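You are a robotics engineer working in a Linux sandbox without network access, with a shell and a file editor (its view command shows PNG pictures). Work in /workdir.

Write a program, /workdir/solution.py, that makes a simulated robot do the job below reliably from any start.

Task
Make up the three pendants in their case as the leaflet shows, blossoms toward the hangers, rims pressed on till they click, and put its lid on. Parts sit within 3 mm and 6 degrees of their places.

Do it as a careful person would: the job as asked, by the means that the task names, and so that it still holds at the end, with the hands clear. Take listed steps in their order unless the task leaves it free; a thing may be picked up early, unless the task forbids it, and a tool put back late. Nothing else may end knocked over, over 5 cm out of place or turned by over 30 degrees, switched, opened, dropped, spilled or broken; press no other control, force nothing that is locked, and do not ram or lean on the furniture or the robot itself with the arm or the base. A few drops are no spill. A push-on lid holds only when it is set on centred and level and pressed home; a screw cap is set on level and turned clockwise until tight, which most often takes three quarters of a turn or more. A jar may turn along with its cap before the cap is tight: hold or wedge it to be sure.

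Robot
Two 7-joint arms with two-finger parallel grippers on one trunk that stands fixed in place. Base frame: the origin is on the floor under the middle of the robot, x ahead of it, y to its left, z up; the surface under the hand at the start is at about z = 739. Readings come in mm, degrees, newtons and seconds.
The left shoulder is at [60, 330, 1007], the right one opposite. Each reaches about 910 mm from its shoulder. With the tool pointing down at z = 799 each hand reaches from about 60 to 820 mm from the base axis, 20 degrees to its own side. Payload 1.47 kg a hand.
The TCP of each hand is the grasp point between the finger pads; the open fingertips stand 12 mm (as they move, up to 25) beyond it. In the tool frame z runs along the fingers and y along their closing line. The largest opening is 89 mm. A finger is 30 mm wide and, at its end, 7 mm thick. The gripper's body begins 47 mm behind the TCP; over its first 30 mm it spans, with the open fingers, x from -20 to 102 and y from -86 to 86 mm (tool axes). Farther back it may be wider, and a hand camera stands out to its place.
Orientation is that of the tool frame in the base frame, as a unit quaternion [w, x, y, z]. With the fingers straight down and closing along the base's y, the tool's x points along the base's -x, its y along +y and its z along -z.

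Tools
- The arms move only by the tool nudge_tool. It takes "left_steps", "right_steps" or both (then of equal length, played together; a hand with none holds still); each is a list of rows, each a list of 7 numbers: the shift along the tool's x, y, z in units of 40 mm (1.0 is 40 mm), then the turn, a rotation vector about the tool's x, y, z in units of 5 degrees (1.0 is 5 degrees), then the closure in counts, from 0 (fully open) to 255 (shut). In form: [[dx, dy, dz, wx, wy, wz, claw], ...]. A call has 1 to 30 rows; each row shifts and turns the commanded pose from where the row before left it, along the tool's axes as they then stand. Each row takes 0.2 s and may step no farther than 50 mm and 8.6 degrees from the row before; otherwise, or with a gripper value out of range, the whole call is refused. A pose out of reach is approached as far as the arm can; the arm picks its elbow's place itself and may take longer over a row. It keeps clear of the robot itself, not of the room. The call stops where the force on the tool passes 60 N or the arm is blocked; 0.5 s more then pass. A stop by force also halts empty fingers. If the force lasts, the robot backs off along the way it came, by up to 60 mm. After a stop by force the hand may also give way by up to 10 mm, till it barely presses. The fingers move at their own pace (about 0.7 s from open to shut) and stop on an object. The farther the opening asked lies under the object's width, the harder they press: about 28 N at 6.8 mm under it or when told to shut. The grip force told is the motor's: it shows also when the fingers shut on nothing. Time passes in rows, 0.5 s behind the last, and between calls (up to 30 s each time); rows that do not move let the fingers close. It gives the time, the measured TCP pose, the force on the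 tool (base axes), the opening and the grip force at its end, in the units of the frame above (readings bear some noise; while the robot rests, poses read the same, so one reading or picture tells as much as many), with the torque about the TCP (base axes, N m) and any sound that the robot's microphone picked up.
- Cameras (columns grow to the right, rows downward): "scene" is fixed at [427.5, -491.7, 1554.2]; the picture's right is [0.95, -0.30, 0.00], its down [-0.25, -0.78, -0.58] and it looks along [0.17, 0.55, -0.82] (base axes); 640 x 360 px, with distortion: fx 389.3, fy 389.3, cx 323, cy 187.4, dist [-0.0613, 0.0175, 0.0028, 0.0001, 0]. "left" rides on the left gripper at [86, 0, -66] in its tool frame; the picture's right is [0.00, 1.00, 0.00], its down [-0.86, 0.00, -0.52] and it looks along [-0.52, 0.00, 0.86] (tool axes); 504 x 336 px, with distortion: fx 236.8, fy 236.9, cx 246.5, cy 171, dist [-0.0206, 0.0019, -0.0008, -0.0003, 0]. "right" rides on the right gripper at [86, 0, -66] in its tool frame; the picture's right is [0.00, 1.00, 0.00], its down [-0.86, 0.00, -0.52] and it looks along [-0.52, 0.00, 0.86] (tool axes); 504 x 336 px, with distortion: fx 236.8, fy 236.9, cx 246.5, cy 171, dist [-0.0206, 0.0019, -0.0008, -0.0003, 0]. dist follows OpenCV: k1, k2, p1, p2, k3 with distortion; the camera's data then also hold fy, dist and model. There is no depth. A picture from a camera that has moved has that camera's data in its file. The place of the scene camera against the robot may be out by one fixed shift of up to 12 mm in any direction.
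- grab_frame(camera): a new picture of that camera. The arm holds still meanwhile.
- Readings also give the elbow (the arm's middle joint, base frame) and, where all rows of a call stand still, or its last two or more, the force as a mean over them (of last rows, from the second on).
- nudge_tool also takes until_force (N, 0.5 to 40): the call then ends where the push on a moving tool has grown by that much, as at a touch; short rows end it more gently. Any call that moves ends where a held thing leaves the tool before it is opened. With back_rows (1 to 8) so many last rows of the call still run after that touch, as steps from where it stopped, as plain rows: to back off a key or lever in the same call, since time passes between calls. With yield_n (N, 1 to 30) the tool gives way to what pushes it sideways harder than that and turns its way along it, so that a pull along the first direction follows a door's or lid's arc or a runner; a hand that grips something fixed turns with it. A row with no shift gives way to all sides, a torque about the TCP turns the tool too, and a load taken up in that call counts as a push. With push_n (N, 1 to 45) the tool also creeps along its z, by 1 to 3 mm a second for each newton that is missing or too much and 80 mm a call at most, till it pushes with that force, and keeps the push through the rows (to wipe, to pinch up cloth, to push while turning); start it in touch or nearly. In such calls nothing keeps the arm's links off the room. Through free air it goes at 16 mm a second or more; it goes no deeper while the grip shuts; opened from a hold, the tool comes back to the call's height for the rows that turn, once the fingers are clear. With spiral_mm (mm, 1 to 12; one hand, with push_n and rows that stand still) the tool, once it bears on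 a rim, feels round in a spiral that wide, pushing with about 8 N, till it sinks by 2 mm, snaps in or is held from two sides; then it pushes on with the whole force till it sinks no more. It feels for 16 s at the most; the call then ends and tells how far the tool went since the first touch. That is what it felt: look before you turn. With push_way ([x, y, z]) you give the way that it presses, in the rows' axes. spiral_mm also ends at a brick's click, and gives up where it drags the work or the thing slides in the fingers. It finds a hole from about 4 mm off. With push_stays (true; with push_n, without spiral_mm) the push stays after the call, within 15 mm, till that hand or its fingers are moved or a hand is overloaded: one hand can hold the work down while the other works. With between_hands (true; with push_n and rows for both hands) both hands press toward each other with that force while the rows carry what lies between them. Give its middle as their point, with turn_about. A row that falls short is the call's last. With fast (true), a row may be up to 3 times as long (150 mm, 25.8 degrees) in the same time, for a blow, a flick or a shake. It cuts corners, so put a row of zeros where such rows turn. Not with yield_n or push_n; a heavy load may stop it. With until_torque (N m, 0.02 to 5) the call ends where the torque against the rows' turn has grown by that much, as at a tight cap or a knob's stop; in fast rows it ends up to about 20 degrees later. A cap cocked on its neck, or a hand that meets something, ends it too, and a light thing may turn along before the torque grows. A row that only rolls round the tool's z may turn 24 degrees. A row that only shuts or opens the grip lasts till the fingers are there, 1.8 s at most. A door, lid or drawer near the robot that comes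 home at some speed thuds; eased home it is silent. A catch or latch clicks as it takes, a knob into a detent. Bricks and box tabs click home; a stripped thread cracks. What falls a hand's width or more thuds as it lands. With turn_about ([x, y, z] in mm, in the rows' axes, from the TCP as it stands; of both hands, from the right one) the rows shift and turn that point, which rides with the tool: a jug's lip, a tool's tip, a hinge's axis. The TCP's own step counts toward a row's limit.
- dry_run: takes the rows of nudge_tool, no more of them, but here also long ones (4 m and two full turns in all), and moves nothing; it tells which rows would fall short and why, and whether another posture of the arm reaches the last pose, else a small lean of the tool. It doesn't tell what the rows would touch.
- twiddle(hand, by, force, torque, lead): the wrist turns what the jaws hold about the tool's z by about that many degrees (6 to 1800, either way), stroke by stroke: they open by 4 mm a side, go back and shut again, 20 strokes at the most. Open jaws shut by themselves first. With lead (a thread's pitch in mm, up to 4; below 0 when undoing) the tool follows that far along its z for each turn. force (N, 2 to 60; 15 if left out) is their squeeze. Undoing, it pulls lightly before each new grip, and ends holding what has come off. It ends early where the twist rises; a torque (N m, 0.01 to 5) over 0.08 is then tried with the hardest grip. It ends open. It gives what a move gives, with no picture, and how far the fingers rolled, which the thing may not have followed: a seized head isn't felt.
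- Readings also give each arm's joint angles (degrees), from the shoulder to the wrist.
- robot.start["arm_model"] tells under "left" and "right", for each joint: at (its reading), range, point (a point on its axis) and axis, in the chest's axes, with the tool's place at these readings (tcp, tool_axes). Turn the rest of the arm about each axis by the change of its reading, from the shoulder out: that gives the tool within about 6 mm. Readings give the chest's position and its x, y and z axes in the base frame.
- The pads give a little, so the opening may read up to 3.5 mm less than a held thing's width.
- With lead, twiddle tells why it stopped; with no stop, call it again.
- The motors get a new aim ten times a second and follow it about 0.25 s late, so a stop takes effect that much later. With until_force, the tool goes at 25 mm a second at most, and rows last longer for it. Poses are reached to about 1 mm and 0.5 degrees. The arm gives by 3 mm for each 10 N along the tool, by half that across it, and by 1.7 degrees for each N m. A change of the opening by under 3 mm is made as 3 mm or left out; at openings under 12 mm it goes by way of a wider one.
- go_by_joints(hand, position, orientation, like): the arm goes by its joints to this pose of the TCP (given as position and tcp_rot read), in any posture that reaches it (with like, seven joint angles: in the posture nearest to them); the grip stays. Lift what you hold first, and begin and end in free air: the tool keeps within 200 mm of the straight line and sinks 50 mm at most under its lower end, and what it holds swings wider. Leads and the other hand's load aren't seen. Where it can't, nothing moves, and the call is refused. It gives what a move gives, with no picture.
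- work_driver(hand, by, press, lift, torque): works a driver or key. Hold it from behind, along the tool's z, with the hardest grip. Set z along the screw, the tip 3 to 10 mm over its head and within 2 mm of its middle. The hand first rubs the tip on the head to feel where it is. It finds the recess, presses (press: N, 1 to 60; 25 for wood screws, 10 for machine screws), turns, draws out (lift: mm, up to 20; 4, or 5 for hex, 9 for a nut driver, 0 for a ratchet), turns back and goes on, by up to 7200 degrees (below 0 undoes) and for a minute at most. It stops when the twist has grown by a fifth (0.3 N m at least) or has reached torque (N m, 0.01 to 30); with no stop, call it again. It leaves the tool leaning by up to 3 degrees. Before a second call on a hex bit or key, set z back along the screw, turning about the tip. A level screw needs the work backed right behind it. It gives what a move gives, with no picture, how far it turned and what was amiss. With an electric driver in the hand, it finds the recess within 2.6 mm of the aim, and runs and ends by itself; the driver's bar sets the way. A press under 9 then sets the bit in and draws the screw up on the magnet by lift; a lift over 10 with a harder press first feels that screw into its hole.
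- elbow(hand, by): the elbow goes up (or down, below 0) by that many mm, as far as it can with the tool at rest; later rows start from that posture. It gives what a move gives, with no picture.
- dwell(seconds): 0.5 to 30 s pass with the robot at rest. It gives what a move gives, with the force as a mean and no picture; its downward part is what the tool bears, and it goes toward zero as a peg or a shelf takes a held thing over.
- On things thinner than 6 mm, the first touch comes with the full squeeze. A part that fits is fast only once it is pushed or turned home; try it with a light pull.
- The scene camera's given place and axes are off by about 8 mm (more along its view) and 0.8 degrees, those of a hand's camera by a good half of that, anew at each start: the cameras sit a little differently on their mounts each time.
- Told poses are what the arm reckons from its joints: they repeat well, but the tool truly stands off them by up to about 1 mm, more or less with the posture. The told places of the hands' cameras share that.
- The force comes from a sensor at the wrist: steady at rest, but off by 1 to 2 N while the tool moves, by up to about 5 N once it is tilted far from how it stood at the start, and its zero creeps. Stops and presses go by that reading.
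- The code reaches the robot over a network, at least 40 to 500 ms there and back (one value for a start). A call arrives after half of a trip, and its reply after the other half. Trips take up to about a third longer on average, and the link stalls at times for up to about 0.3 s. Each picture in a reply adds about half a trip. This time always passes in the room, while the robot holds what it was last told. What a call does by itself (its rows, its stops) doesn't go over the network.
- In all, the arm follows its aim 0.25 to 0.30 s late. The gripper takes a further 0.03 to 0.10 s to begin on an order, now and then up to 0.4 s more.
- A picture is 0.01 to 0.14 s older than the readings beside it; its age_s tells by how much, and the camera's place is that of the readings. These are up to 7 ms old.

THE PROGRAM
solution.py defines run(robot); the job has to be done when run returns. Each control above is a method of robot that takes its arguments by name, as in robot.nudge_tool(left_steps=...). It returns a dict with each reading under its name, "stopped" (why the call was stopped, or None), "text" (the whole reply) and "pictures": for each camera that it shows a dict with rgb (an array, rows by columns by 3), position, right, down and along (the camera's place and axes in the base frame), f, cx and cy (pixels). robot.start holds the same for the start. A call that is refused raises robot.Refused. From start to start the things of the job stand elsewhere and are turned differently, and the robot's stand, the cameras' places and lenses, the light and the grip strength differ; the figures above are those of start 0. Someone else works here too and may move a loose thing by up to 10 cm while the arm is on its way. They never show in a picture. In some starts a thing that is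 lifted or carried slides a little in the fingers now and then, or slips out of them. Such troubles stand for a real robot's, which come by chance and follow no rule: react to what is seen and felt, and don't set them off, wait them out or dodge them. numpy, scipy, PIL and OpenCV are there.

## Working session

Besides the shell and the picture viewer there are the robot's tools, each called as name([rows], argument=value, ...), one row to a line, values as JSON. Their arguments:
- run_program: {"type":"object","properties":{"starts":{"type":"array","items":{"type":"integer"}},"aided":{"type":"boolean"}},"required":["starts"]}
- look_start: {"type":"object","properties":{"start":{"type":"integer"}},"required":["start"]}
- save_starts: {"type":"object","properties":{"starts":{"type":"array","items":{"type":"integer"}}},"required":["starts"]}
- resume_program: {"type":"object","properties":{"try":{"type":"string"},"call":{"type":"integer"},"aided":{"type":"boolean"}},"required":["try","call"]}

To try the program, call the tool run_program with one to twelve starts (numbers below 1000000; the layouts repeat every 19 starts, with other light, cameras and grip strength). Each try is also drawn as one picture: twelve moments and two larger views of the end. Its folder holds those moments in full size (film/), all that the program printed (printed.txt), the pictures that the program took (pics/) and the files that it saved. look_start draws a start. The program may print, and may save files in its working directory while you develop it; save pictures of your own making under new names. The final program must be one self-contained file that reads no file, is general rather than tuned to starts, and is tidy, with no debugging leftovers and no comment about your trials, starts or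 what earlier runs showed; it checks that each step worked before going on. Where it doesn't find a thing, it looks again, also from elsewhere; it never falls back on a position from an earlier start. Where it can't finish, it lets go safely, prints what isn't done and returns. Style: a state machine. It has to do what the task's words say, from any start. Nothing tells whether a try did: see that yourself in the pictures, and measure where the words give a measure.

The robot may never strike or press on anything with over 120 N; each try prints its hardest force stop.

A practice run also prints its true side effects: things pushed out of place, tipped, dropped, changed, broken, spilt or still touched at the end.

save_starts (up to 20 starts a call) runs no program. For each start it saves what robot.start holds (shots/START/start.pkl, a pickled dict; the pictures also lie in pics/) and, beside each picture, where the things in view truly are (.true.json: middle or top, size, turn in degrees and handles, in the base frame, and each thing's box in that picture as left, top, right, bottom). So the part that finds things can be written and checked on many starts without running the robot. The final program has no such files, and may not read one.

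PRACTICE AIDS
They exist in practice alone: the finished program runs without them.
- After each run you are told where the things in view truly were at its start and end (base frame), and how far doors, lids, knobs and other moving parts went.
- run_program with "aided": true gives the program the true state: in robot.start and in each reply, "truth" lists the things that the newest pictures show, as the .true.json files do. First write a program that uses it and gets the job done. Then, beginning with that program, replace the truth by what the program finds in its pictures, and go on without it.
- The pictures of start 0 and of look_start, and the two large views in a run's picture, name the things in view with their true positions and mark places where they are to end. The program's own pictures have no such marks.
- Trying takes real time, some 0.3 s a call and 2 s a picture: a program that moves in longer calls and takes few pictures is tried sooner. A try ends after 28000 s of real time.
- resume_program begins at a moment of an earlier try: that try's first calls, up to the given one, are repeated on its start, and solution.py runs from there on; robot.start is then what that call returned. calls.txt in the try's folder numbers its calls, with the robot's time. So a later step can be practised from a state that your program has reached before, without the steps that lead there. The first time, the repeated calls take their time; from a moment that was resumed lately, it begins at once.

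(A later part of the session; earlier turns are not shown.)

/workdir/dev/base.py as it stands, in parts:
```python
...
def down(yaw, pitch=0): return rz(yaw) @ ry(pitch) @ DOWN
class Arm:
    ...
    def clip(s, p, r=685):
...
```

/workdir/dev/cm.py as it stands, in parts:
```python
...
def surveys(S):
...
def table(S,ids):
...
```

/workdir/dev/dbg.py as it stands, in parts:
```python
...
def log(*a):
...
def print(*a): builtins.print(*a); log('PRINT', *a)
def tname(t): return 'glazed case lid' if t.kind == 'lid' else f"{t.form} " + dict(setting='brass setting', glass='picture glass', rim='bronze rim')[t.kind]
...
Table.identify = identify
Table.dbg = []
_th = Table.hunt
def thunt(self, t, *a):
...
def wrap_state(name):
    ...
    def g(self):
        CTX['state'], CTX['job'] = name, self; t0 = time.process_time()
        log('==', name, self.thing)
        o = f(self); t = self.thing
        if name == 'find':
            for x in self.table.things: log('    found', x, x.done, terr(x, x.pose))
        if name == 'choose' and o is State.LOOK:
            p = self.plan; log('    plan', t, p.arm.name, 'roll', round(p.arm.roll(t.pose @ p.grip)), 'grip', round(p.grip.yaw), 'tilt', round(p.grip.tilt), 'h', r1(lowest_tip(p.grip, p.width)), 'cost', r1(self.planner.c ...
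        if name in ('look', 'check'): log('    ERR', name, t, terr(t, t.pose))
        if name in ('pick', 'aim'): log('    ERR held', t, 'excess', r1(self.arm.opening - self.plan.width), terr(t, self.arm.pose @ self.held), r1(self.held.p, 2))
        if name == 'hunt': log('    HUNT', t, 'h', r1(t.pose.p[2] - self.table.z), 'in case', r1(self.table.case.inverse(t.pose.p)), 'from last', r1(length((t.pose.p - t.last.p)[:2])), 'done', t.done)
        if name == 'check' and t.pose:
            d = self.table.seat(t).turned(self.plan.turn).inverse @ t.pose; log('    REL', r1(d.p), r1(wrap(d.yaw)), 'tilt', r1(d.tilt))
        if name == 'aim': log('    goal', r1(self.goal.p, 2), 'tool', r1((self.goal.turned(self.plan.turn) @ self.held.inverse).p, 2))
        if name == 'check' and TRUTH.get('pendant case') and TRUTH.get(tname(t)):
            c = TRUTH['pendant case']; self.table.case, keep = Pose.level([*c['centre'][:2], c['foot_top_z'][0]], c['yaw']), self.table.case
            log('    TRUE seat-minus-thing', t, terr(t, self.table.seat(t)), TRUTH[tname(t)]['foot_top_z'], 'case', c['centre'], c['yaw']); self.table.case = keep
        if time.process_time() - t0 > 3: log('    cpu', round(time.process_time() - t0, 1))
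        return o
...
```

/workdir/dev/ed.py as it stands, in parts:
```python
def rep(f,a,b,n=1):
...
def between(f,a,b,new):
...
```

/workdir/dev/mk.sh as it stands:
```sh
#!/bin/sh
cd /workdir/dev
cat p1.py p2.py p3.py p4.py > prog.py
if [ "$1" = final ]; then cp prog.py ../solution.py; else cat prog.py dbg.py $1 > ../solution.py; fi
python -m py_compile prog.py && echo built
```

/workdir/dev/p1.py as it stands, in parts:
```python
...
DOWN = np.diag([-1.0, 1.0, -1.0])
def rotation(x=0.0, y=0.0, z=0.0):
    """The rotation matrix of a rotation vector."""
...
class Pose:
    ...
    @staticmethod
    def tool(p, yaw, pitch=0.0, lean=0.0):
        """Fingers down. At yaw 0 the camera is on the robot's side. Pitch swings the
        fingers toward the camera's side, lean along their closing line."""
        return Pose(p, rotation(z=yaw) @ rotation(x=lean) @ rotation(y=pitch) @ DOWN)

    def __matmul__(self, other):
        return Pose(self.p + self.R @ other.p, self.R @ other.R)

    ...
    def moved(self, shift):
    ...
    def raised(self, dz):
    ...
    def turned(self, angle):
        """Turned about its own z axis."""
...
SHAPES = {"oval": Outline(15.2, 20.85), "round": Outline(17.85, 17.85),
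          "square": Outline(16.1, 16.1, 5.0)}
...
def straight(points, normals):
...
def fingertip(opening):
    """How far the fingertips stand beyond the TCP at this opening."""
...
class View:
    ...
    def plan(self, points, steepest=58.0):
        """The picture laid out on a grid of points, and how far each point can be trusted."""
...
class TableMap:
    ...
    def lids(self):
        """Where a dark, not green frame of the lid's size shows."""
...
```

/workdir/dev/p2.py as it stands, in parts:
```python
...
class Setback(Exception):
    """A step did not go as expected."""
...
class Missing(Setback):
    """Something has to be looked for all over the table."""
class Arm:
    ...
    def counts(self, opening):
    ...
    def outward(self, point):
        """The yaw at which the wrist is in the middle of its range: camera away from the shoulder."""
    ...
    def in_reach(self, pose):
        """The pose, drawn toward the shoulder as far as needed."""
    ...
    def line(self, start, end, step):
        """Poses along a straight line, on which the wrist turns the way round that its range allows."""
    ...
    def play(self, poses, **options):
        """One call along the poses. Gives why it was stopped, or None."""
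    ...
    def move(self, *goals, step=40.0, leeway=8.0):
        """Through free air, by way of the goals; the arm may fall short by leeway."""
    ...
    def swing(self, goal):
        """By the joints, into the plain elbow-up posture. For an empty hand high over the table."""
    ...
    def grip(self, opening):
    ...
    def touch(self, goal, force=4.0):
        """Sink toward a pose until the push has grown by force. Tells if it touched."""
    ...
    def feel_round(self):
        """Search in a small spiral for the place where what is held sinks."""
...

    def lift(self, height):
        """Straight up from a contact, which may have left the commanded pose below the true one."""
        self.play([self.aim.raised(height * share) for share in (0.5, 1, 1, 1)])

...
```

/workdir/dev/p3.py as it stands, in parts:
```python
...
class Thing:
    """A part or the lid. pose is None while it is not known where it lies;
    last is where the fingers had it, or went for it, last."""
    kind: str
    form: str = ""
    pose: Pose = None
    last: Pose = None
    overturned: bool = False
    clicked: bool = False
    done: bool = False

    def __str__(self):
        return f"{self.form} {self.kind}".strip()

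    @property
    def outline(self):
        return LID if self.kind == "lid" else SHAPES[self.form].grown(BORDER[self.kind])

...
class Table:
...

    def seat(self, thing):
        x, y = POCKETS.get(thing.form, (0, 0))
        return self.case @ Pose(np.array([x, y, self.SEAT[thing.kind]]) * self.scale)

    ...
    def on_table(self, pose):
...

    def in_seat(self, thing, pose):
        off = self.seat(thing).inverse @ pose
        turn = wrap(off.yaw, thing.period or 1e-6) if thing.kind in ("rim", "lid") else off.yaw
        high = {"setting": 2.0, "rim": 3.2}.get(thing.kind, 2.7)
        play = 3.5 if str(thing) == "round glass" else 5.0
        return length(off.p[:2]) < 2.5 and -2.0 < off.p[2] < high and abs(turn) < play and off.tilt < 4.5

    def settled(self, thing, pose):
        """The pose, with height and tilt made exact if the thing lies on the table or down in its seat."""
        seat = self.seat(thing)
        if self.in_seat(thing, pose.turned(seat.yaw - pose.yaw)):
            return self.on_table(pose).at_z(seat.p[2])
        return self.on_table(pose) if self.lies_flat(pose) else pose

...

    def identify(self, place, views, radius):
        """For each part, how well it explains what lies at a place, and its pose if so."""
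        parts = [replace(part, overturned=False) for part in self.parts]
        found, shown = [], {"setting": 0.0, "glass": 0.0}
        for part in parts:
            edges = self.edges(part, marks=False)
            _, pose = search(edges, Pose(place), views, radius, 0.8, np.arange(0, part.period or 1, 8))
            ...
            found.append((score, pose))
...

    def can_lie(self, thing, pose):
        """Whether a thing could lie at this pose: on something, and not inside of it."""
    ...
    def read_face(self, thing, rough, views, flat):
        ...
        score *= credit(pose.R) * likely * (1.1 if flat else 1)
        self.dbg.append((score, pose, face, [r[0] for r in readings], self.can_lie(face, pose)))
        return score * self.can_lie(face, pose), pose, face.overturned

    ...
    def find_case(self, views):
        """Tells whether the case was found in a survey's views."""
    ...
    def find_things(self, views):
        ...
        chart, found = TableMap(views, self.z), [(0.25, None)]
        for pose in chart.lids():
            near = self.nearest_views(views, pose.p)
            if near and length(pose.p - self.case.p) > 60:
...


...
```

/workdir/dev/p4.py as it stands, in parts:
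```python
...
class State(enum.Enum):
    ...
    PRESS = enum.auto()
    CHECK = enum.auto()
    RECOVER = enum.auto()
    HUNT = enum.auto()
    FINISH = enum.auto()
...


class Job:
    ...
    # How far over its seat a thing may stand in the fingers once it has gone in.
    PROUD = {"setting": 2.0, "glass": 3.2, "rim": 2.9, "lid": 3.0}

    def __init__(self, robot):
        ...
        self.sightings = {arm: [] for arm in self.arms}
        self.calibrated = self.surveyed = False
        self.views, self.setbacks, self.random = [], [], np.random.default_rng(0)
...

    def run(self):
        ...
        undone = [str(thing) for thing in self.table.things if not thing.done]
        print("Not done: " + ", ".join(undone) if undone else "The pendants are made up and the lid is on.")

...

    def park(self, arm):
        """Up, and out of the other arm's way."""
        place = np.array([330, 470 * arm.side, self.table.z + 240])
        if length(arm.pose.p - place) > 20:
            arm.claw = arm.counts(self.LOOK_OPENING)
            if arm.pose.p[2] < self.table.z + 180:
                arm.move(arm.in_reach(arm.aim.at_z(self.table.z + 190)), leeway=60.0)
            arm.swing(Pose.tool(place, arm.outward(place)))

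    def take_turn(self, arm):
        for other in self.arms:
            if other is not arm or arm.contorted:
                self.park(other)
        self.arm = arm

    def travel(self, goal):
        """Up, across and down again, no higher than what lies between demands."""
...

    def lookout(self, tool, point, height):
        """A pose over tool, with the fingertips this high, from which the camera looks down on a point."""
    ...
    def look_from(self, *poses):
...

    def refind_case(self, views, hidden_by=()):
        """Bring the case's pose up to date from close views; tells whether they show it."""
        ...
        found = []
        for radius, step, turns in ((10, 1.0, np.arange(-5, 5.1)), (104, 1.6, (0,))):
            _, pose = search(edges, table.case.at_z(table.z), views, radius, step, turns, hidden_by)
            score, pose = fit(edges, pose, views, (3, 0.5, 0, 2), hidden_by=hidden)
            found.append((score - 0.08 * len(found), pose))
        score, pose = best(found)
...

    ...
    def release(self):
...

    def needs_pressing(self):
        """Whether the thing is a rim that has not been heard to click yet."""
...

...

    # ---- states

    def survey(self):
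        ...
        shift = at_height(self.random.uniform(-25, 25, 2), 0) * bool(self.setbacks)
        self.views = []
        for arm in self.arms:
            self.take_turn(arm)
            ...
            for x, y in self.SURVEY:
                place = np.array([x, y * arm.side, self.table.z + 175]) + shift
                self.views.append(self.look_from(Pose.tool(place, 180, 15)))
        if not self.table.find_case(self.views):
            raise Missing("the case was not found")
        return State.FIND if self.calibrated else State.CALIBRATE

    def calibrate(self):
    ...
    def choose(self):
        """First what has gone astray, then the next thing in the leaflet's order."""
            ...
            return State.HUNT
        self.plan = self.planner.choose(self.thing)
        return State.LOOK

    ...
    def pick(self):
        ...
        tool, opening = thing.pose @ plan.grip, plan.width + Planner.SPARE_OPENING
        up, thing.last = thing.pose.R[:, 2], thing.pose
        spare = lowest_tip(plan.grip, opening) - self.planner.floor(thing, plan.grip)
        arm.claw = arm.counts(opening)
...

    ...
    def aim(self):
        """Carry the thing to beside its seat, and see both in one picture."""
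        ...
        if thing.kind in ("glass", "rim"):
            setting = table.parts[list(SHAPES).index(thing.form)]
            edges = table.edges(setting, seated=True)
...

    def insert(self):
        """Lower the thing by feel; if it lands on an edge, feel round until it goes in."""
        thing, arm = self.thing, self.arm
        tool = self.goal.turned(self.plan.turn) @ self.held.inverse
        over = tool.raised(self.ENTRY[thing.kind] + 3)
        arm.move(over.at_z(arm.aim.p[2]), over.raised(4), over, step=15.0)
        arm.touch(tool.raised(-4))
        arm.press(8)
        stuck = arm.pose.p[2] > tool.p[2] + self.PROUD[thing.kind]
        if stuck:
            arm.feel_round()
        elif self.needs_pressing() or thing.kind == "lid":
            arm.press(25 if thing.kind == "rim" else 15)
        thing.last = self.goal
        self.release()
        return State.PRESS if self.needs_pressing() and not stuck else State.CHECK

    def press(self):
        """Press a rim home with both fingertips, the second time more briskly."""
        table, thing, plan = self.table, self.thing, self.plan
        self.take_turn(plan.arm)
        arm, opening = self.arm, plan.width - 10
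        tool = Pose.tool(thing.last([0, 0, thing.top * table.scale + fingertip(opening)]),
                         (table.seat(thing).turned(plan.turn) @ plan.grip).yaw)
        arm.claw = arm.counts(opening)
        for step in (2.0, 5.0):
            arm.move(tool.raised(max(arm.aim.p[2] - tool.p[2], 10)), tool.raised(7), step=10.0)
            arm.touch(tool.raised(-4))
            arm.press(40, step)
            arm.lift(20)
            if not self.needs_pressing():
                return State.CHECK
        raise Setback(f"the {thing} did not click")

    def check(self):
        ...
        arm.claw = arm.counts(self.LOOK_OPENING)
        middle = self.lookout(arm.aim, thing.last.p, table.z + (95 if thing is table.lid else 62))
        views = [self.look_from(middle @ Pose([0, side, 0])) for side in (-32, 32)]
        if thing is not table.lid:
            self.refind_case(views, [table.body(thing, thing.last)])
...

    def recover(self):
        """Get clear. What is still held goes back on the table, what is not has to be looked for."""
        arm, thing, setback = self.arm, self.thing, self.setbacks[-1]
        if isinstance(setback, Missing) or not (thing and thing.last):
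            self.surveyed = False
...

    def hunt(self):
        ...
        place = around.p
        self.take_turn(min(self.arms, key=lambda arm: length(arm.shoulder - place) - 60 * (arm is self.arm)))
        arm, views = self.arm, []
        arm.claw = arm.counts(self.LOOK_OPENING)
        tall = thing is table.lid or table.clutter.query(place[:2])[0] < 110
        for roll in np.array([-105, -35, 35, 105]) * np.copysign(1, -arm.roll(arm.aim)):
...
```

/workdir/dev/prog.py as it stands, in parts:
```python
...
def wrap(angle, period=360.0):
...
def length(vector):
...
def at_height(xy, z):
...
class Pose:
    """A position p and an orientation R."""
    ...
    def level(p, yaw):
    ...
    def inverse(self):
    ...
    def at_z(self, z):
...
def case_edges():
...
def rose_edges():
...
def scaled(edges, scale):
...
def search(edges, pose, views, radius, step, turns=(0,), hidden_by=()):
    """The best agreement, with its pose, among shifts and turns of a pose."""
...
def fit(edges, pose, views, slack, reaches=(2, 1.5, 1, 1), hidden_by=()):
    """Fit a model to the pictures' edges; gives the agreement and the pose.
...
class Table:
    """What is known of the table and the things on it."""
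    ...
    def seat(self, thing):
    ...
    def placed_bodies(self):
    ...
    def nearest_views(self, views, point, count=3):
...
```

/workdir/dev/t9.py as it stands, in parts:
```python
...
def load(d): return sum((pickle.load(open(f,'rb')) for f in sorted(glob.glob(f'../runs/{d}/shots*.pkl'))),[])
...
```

```bash
cd /workdir/dev; cat > ro.py <<'E'
from cm import *
import os,time
for d in sorted(os.listdir('../runs')):
    if d[:3] not in sys.argv[1:]: continue
    S=load(d)
    for i,s in enumerate(S):
        if s['tag']=='check' and S[i-1]['tag']!='check' and s['thing']=='round rim':
            T=Table(s['z']); T.scale=s['scale']; T.case=Pose(*S[i+2]['case']); V=[mk(S[k]) for k in (i,i+1)]
            g=T.parts[4]; seat=T.seat(g); E=scaled(rose_edges(),T.scale); t0=time.time()
            s0,p=search(E,seat,V,2.1,0.7,np.arange(0,360,2))
            sc,p=fit(E,p,V,(1,0.5,0,3),(1.5,1,1)); off=seat.inverse@p
            q={t['name']:t for t in s['truth']}; c=q['pendant case']['yaw']
            print(d,i,round(s0,2),round(sc,2),np.round(off.p,1),'yaw',round(off.yaw,1),'true glass',wrap(q['round picture glass']['yaw']-c),'setting',wrap(q['round brass setting']['yaw']-c),'est',round(off.p[0]*2.15,1),round(time.time()-t0,1))
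E
python ro.py 010 011 014 015 018; cat > rs.py <<'E'
from cm import *
import os
from multiprocessing import Pool
def one(d):
    S=load(d); out=[]
    for ids in surveys(S)[1:]:
        s=S[ids[0]]
        if not s['case'] or not s['mount'].any(): continue
        T,V=table(S,ids); new=T.case; T.case=Pose(*s['case']); V=T.nearest_views(V,T.case.p)
        c=[t for t in S[ids[-1]]['truth'] if t['name']=='pendant case'][0]; C=Pose.level([*c['centre'][:2],s['z']],c['yaw'])
        E=scaled(case_edges(),T.scale); r=[]
        for radius,step,turns,sh in((0,1,(0,),0),(10,1.0,np.arange(-5,5.1),0),(104,1.6,(0,),0),(104,1.6,(20,),0),(104,1.6,(180,),0)):
            _,p=search(E,T.case.at_z(T.z),V,radius,step,turns)
            sc,p=fit(E,p,V,(3,0.5,0,2),hidden_by=T.placed_bodies()); r+=[round(sc,2),round(length(C.inverse(p.p)[:2]),1)]
        out.append((d,ids[0],sum(s['done']),*r,'was',round(length(C.inverse(new.p)[:2]),1)))
    return out
if __name__=='__main__':
    D=[d for d in sorted(os.listdir('../runs')) if d[:3] in sys.argv[1:]]
    for r in sum(Pool(2).map(one,D),[]): print(*r)
E
OMP_NUM_THREADS=1 OPENBLAS_NUM_THREADS=1 python rs.py 018 015 014
```

```text
010_start26 89 0.55 0.57 [-0.6 -0.6  0.2] yaw -2.6 true glass -3.0 setting -3.0 est -1.3 0.2
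010_start28 72 0.49 0.56 [-1.  -0.1  0.5] yaw -0.8 true glass -1.0 setting -1.0 est -2.1 0.2
014_start12 148 0.53 0.56 [-1.6 -0.   0.2] yaw -0.2 true glass 0.0 setting 0.0 est -3.4 0.2
014_start17 191 0.47 0.55 [-0.4  0.5  0.4] yaw 0.8 true glass 1.0 setting -1.0 est -0.9 0.2
015_start11 190 0.46 0.51 [-1.1 -0.2  0.4] yaw 1.5 true glass 1.0 setting 0.0 est -2.3 0.2
015_start16 214 0.53 0.56 [ 0.7 -0.9  0.6] yaw 0.6 true glass 1.0 setting 0.0 est 1.5 0.2
015_start2 206 0.49 0.55 [ 0.8 -0.7  0.5] yaw 3.0 true glass 4.0 setting 2.0 est 1.7 0.2
015_start6 188 0.49 0.53 [0.5 0.8 0.8] yaw 0.3 true glass 1.0 setting 1.0 est 1.0 0.2
018_start39 71 0.5 0.58 [-0.9  0.5  0.5] yaw -1.2 true glass -1.0 setting 0.0 est -1.9 0.2
018_start43 81 0.54 0.55 [-0.  -0.6  0.4] yaw 0.4 true glass 1.0 setting 1.0 est -0.0 0.2
018_start46 97 0.49 0.55 [ 0.  -0.3  0.3] yaw -6.2 true glass -6.0 setting -2.0 est 0.0 0.2
018_start48 94 0.5 0.57 [ 0.4 -0.2  0.4] yaw 1.5 true glass 1.0 setting 0.0 est 0.9 0.2
018_start52 86 0.53 0.56 [ 0.5 -0.4  0.7] yaw 0.0 true glass 0.0 setting 1.0 est 1.2 0.2
018_start56 94 0.49 0.58 [-0.8 -0.9  0.3] yaw 0.5 true glass 0.0 setting -2.0 est -1.8 0.2
014_start16 139 6 0.57 0.2 0.57 0.2 0.57 0.2 0.08 8.9 0.43 0.5 was 2.2
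014_start16 159 6 0.56 0.3 0.56 0.3 0.56 0.3 0.1 14.6 0.43 0.4 was 5.4
014_start16 191 6 0.58 0.3 0.58 0.3 0.58 0.3 0.09 11.2 0.5 0.4 was 5.1
014_start16 207 6 0.57 0.2 0.57 0.2 0.57 0.2 0.07 12.6 0.46 0.2 was 5.1
014_start16 227 6 0.59 0.3 0.59 0.3 0.59 0.3 0.07 11.9 0.45 0.6 was 2.6
014_start16 247 6 0.56 0.2 0.56 0.2 0.56 0.2 0.13 2.4 0.45 0.2 was 6.2
014_start16 267 6 0.57 0.2 0.57 0.2 0.57 0.2 0.08 13.2 0.48 0.4 was 5.4
014_start16 287 6 0.58 0.2 0.58 0.2 0.58 0.2 0.07 12.2 0.48 0.4 was 5.0
014_start16 307 6 0.59 0.2 0.59 0.2 0.59 0.2 0.07 11.6 0.45 0.3 was 9.2
014_start16 327 6 0.59 0.3 0.59 0.3 0.59 0.3 0.07 14.1 0.45 0.4 was 9.4
014_start16 343 6 0.57 0.2 0.57 0.2 0.57 0.2 0.07 19.3 0.47 0.3 was 5.4
014_start16 359 6 0.6 0.1 0.6 0.1 0.6 0.1 0.1 2.6 0.51 0.1 was 1.5
014_start17 123 4 0.57 1.3 0.57 1.3 0.57 1.3 0.1 65.3 0.5 1.3 was 5.3
015_start11 219 9 0.38 0.9 0.43 3.1 0.45 9.0 0.09 19.9 0.49 9.1 was 2.1
015_start16 178 7 0.6 0.4 0.6 0.4 0.6 0.4 0.07 17.2 0.5 0.3 was 4.7
018_start46 60 5 0.66 0.8 0.66 0.8 0.66 0.8 0.1 65.0 0.54 0.8 was 2.5
018_start46 105 9 0.65 0.7 0.65 0.7 0.65 0.7 0.1 64.1 0.57 0.6 was 27.6
018_start56 69 4 0.69 1.0 0.69 1.0 0.69 1.0 0.08 64.7 0.62 0.9 was 1.6
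```

```bash
cd /workdir/dev; cat ed.py; cat > e.py <<'E'
from ed import *
f='p4.py'
rep(f,'''    CHECK = enum.auto()
''','''    CHECK = enum.auto()
    ALIGN = enum.auto()
''')
rep(f,'"rim": 2.9, "lid": 3.0}','"rim": 2.9, "lid": 2.4}')
rep(f,'self.calibrated = self.surveyed = False','self.calibrated = self.surveyed = self.aligned = False')
between(f,'''    def park(self, arm):''','''    def take_turn''','''    def park(self, arm):
        """Up, and out of the other arm's way. Where the joints find no way, go part of it straight."""
        place = np.array([330, 470 * arm.side, self.table.z + 240])
        goal = Pose.tool(place, arm.outward(place))
        arm.claw = arm.counts(self.LOOK_OPENING)
        if arm.pose.p[2] < self.table.z + 180:
            arm.move(arm.in_reach(arm.aim.at_z(self.table.z + 190)), leeway=60.0)
        while length(arm.pose.p - place) > 130:
            try:
                arm.swing(goal)
            except self.robot.Refused:
                way = arm.line(arm.aim, goal, 10.0)
                arm.move(arm.in_reach(way[len(way) // 2]), leeway=50.0)

''')
rep(f,'''    def travel(self, goal):''','''    def take_nearest(self, place):
        self.take_turn(min(self.arms, key=lambda arm: length(arm.shoulder - place) - 60 * (arm is self.arm)))
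        self.arm.claw = self.arm.counts(self.LOOK_OPENING)
        return self.arm

    def travel(self, goal):''')
rep(f,'''    def refind_case(self''','''    def look_twice(self, middle):
        return [self.look_from(middle @ Pose([0, side, 0])) for side in (-32, 32)]

    def refind_case(self''')
rep(f,'''((10, 1.0, np.arange(-5, 5.1)), (104, 1.6, (0,))):''','''((0, 1.0, [0]), (10, 1.0, range(-5, 6)), (104, 1.6, [0])):''')
rep(f,'score - 0.08 * len(found)','score - 0.06 * len(found)')
between(f,'''    def needs_pressing(self):''','''    # ---- states''','''    def is_home(self):
        """A rim is home once it was heard to click, the lid once it was felt to go right down."""
        for arm in self.arms:
            self.thing.home |= self.thing.kind == "rim" and "snap" in arm.heard
            arm.heard = ""
        return self.thing.home or self.thing.kind in ("setting", "glass")

    def accept(self):
        """The thing has been seen in its seat: it is done if it is home."""
        self.thing.last = Pose(self.thing.pose.p)
        self.thing.done = self.is_home()
        return State.PRESS if self.thing.kind == "rim" and not self.thing.done else State.CHOOSE

''')
rep(f,'''        if not self.table.find_case(self.views):
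            raise Missing("the case was not found")
        return State.FIND if self.calibrated else State.CALIBRATE
''','''        if self.calibrated and self.refind_case(table.nearest_views(self.views, table.case.p)):
            return State.FIND
        if not table.find_case(self.views):
            raise Missing("the case was not found")
        return State.FIND if self.calibrated else State.CALIBRATE
''')
rep(f,'''        self.views = []
        for arm in self.arms:''','''        table, self.views = self.table, []
        for arm in self.arms:''')
rep(f,'y * arm.side, self.table.z + 175]','y * arm.side, table.z + 175]')
rep(f,'''        self.plan = self.planner.choose(self.thing)
''','''        if self.thing is self.table.lid and not (astray or self.aligned):
            return State.ALIGN
        self.plan = self.planner.choose(self.thing)
''')
rep(f,'''        up, thing.last = thing.pose.R[:, 2], thing.pose
''','''        up, thing.last, thing.home = thing.pose.R[:, 2], thing.pose, False
''')
between(f,'''    def insert(self):''','''    def press(self):''','''    def insert(self):
        """Lower the thing by feel; if it lands on an edge, feel round until it goes in.

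        The lid can drag the case along that way, so at first it is rather taken anew.
        """
        thing, arm = self.thing, self.arm
        tool = self.goal.turned(self.plan.turn) @ self.held.inverse
        over = tool.raised(self.ENTRY[thing.kind] + 3)

        def is_down():
            return arm.pose.p[2] < tool.p[2] + self.PROUD[thing.kind]
        arm.move(over.at_z(arm.aim.p[2]), over.raised(4), over, step=15.0)
        arm.touch(tool.raised(-4))
        arm.press(8)
        went_in, thing.tries = is_down(), thing.tries + 1
        if not went_in and (thing.kind != "lid" or thing.tries > 1):
            arm.feel_round()
        if thing.kind == "lid":
            if not is_down():
                raise Setback("the lid did not go down")
            arm.press(15)
            thing.home = True
        elif went_in and not self.is_home():
            arm.press(25)
        thing.last = self.goal
        self.release()
        return State.PRESS if went_in and not self.is_home() else State.CHECK

''')
rep(f,'''            if not self.needs_pressing():
                return State.CHECK''','''            if self.is_home():
                return State.CHECK''')
rep(f,'''        middle = self.lookout(arm.aim, thing.last.p, table.z + (95 if thing is table.lid else 62))
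        views = [self.look_from(middle @ Pose([0, side, 0])) for side in (-32, 32)]
''','''        height = table.z + (95 if thing is table.lid else 62)
        views = self.look_twice(self.lookout(arm.aim, thing.last.p, height))
''')
rep(f,'''    def recover(self):''','''    def align(self):
        """The round glass is free to turn under its rim. If it has, two fingertips on its dome turn it back."""
        table, glass, opening = self.table, self.table.part("glass", "round"), 10.0
        arm = self.take_nearest(table.case.p)
        for _ in range(6):
            tool = Pose.tool(table.case.p, arm.outward(table.case.p))
            over = self.lookout(tool, table.seat(glass).p, table.z + 62)
            arm.claw = arm.counts(self.LOOK_OPENING)
            self.travel(over)
            views = self.look_twice(over)
            if not self.refind_case(views):
                raise Missing("the case is not where it was")
            score, pose = table.find_rose(table.seat(glass), views)
            turn = np.clip(wrap(table.case.yaw - pose.yaw), -60, 60)
            if score < 0.3:
                raise Setback(f"the flower of the {glass} does not show")
            if abs(turn) < 1.8:
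                self.aligned = True
                return State.CHOOSE
            tool = Pose(pose([0, 0, glass.top * table.scale + fingertip(opening)]), tool.R)
            arm.grip(opening)
            arm.move(tool.raised(15), tool.raised(7), step=15.0)
            arm.touch(tool.raised(-4))
            arm.twist(turn)
            arm.lift(24)
        raise Setback(f"the {glass} does not turn")

    def recover(self):''')
rep(f,'''        if isinstance(setback, Missing) or''','''        self.aligned = False
        if isinstance(setback, Missing) or''')
rep(f,'''        self.take_turn(min(self.arms, key=lambda arm: length(arm.shoulder - place) - 60 * (arm is self.arm)))
        arm, views = self.arm, []
        arm.claw = arm.counts(self.LOOK_OPENING)
        tall''','''        arm, views = self.take_nearest(place), []
        tall''')
rep(f,'table.parts[list(SHAPES).index(thing.form)]','table.part("setting", thing.form)')
f='p3.py'
rep(f,'''    clicked: bool = False
''','''    tries: int = 0
    home: bool = False
''')
rep(f,'''    def seat(self, thing):''','''    def part(self, kind, form):
        return next(part for part in self.parts if (part.kind, part.form) == (kind, form))

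    def seat(self, thing):''')
rep(f,'''    def identify(self''','''    def find_rose(self, pose, views):
        """The round glass, however it is turned, by its flower alone."""
        edges = scaled(rose_edges(), self.scale)
        _, pose = search(edges, pose, views, 2.1, 0.7, range(0, 360, 2))
        return fit(edges, pose, views, (1, 0.5, 0, 3), (1.5, 1, 1))

    def identify(self''')
rep(f,'''        play = 3.5 if str(thing) == "round glass" else 5.0
''','')
rep(f,'abs(turn) < play','abs(turn) < 5.0')
rep(f,'''        for pose in chart.lids():
''','''        for pose in filter(None, chart.lids() + [self.lid.pose and self.on_table(self.lid.pose)]):
''')
rep(f,'''        self.dbg.append((score, pose, face, [r[0] for r in readings], self.can_lie(face, pose)))
''','')
f='p2.py'
rep(f,'''    def lift(self''','''    def twist(self, angle):
        """From a touch, bear down lightly and turn about the vertical."""
        low = self.aim.moved(self.pressing_way * 2.5)
        self.play([low] * 3 + [low.turned(-angle * min(k / 12, 1)) for k in range(1, 15)])

    def lift(self''')
f='p1.py'
between(f,'''    def tool(p, yaw''','''    def __matmul__''','''    def tool(p, yaw, pitch=0.0):
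        """Fingers down. At yaw 0 the camera is on the robot's side; pitch swings the fingers toward it."""
        return Pose(p, rotation(z=yaw) @ rotation(y=pitch) @ DOWN)

''')
E
python e.py; ./mk.sh; grep -n "def park" -A16 p4.py; grep -n "def tool" -B2 -A6 p1.py; grep -n "clicked\|needs_pressing" *.py
```

```text
def rep(f,a,b,n=1):
    s=open(f).read(); assert s.count(a)==n,(f,s.count(a),a[:80]); open(f,'w').write(s.replace(a,b))
def between(f,a,b,new):
    s=open(f).read(); assert s.count(a)==1,(f,s.count(a),a); i=s.index(a); j=s.index(b,i+1) if b else len(s); open(f,'w').write(s[:i]+new+s[j:])
built
67:    def park(self, arm):
68-        """Up, and out of the other arm's way. Where the joints find no way, go part of it straight."""
69-        place = np.array([330, 470 * arm.side, self.table.z + 240])
70-        goal = Pose.tool(place, arm.outward(place))
71-        arm.claw = arm.counts(self.LOOK_OPENING)
72-        if arm.pose.p[2] < self.table.z + 180:
73-            arm.move(arm.in_reach(arm.aim.at_z(self.table.z + 190)), leeway=60.0)
74-        while length(arm.pose.p - place) > 130:
75-            try:
76-                arm.swing(goal)
77-            except self.robot.Refused:
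78-                way = arm.line(arm.aim, goal, 10.0)
79-                arm.move(arm.in_reach(way[len(way) // 2]), leeway=50.0)
80-
81-    def take_turn(self, arm):
82-        for other in self.arms:
83-            if other is not arm or arm.contorted:
67-
68-    @staticmethod
69:    def tool(p, yaw, pitch=0.0):
70-        """Fingers down. At yaw 0 the camera is on the robot's side; pitch swings the fingers toward it."""
71-        return Pose(p, rotation(z=yaw) @ rotation(y=pitch) @ DOWN)
72-
73-    def __matmul__(self, other):
74-        return Pose(self.p + self.R @ other.p, self.R @ other.R)
75-
e.py:36:between(f,'''    def needs_pressing(self):''','''    # ---- states''','''    def is_home(self):
e.py:100:rep(f,'''            if not self.needs_pressing():
e.py:145:rep(f,'''    clicked: bool = False
e8.py:19:        self.thing.done = not self.needs_pressing()
e8.py:33:rep('p4.py','return State.PRESS if self.needs_pressing() else State.CHECK','return State.PRESS if self.needs_pressing() and not stuck else State.CHECK')
e8.py:42:            if self.needs_pressing():
```

```bash
cd /workdir/dev; cat > e.py <<'E'
from ed import *
f='p4.py'
between(f,'''        arm.claw = arm.counts(self.LOOK_OPENING)
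        if arm.pose.p[2] < self.table.z + 180:''','''    def take_turn''','''        arm.claw = arm.counts(self.LOOK_OPENING)
        if arm.pose.p[2] < self.table.z + 180:
            arm.move(arm.in_reach(arm.aim.at_z(self.table.z + 190)), leeway=60.0)
        for _ in range(3):
            if length(arm.pose.p - place) < 20:
                return
            try:
                arm.swing(goal)
            except self.robot.Refused:
                way = arm.line(arm.aim, goal, 10.0)
                arm.move(arm.in_reach(way[len(way) // 2]), leeway=50.0)

''')
rep(f,'''            thing.home = True
''','''            thing.home = True
            self.table.case = self.table.case.moved(at_height((arm.pose.p - tool.p)[:2], 0))
''')
between(f,'''    def align(self):''','''    def recover(self):''','''    def align(self):
        """The round glass is free to turn under its rim. If it has, two fingertips on its dome turn it back."""
        table, glass, opening = self.table, self.table.part("glass", "round"), 10.0
        arm = self.take_nearest(table.case.p)
        for roll in (0, 20, -20, 40, -40, 0):
            tool = Pose.tool(table.case.p, arm.outward(table.case.p) + roll)
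            over = self.lookout(tool, table.seat(glass).p, table.z + 62)
            arm.claw = arm.counts(self.LOOK_OPENING)
            self.travel(over)
            views = self.look_twice(over)
            if not self.refind_case(views):
                raise Missing("the case is not where it was")
            score, pose = table.find_rose(table.seat(glass), views)
            turn = wrap(table.case.yaw - pose.yaw)
            self.rose_upright = score > 0.3 and abs(turn) < 1.8
            if self.rose_upright:
                break
            if score > 0.3:
                tool = Pose(pose([0, 0, glass.top * table.scale + fingertip(opening)]), tool.R)
                arm.grip(opening)
                arm.move(tool.raised(20), tool.raised(7), step=15.0)
                arm.touch(tool.raised(-4))
                arm.twist(np.clip(turn, -60, 60))
                arm.lift(24)
        self.aligned = True
        return State.CHOOSE

''')
rep(f,'self.surveyed = self.aligned = False','self.surveyed = self.aligned = self.rose_upright = False')
rep(f,'''        print("Not done: "''','''        undone += [] if self.rose_upright else ["the round blossom toward its hanger"]
        print("Not done: "''')
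f='p3.py'
between(f,'''    def in_seat(self''','''    def settled''','''    def in_seat(self, thing, pose):
        """For what is known to be home, it is enough to be seen near its seat."""
        off = self.seat(thing).inverse @ pose
        turn = wrap(off.yaw, thing.period or 1e-6) if thing.kind in ("rim", "lid") else off.yaw
        errors = [length(off.p[:2]), -off.p[2], off.p[2], abs(turn), off.tilt]
        limits = np.array([2.5, 2.0, {"setting": 2.0, "rim": 3.2}.get(thing.kind, 2.7), 5.0, 4.5])
        return (errors < limits * (1.6 if thing.home else 1)).all()

''')
f='dbg.py'
rep(f,'''Table.dbg = []
''','')
rep(f,'''        if name == 'aim': log(''','''        if name in ('align', 'finish') and TRUTH.get('pendant case'): log('    YAWS', [int(wrap(TRUTH[tname(x)]['yaw'] - TRUTH['pendant case']['yaw'])) for x in self.table.parts[:6]])
        if name == 'aim': log(''')
E
python e.py; ./mk.sh; cat > verdict.py <<'E'
"""Summarise a run from the logs (aided runs) """
import sys,glob,re
for d in sorted(glob.glob('/workdir/runs/%s_start*'%sys.argv[1])):
    L=open(d+'/log.txt').read().split('\n')
    print(d.split('/')[-1],'|'.join(l[6:] for l in L if l.startswith('PRINT')))
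    print('   ',' '.join(l.strip() for l in L if 'YAWS' in l),' rose:',[l.split()[2]+'/'+l.split()[7] for l in L if 'fit find_rose' in l],'feel',sum('spiral_mm' in l for l in L))
E
ls ../runs/018_start39; cat ../runs/018_start39/printed.txt
```

```text
built
calls.txt
film
film.png
log.txt
pics
printed.txt
shots0.pkl
shots1.pkl
solution.py
The pendants are made up and the lid is on.
```

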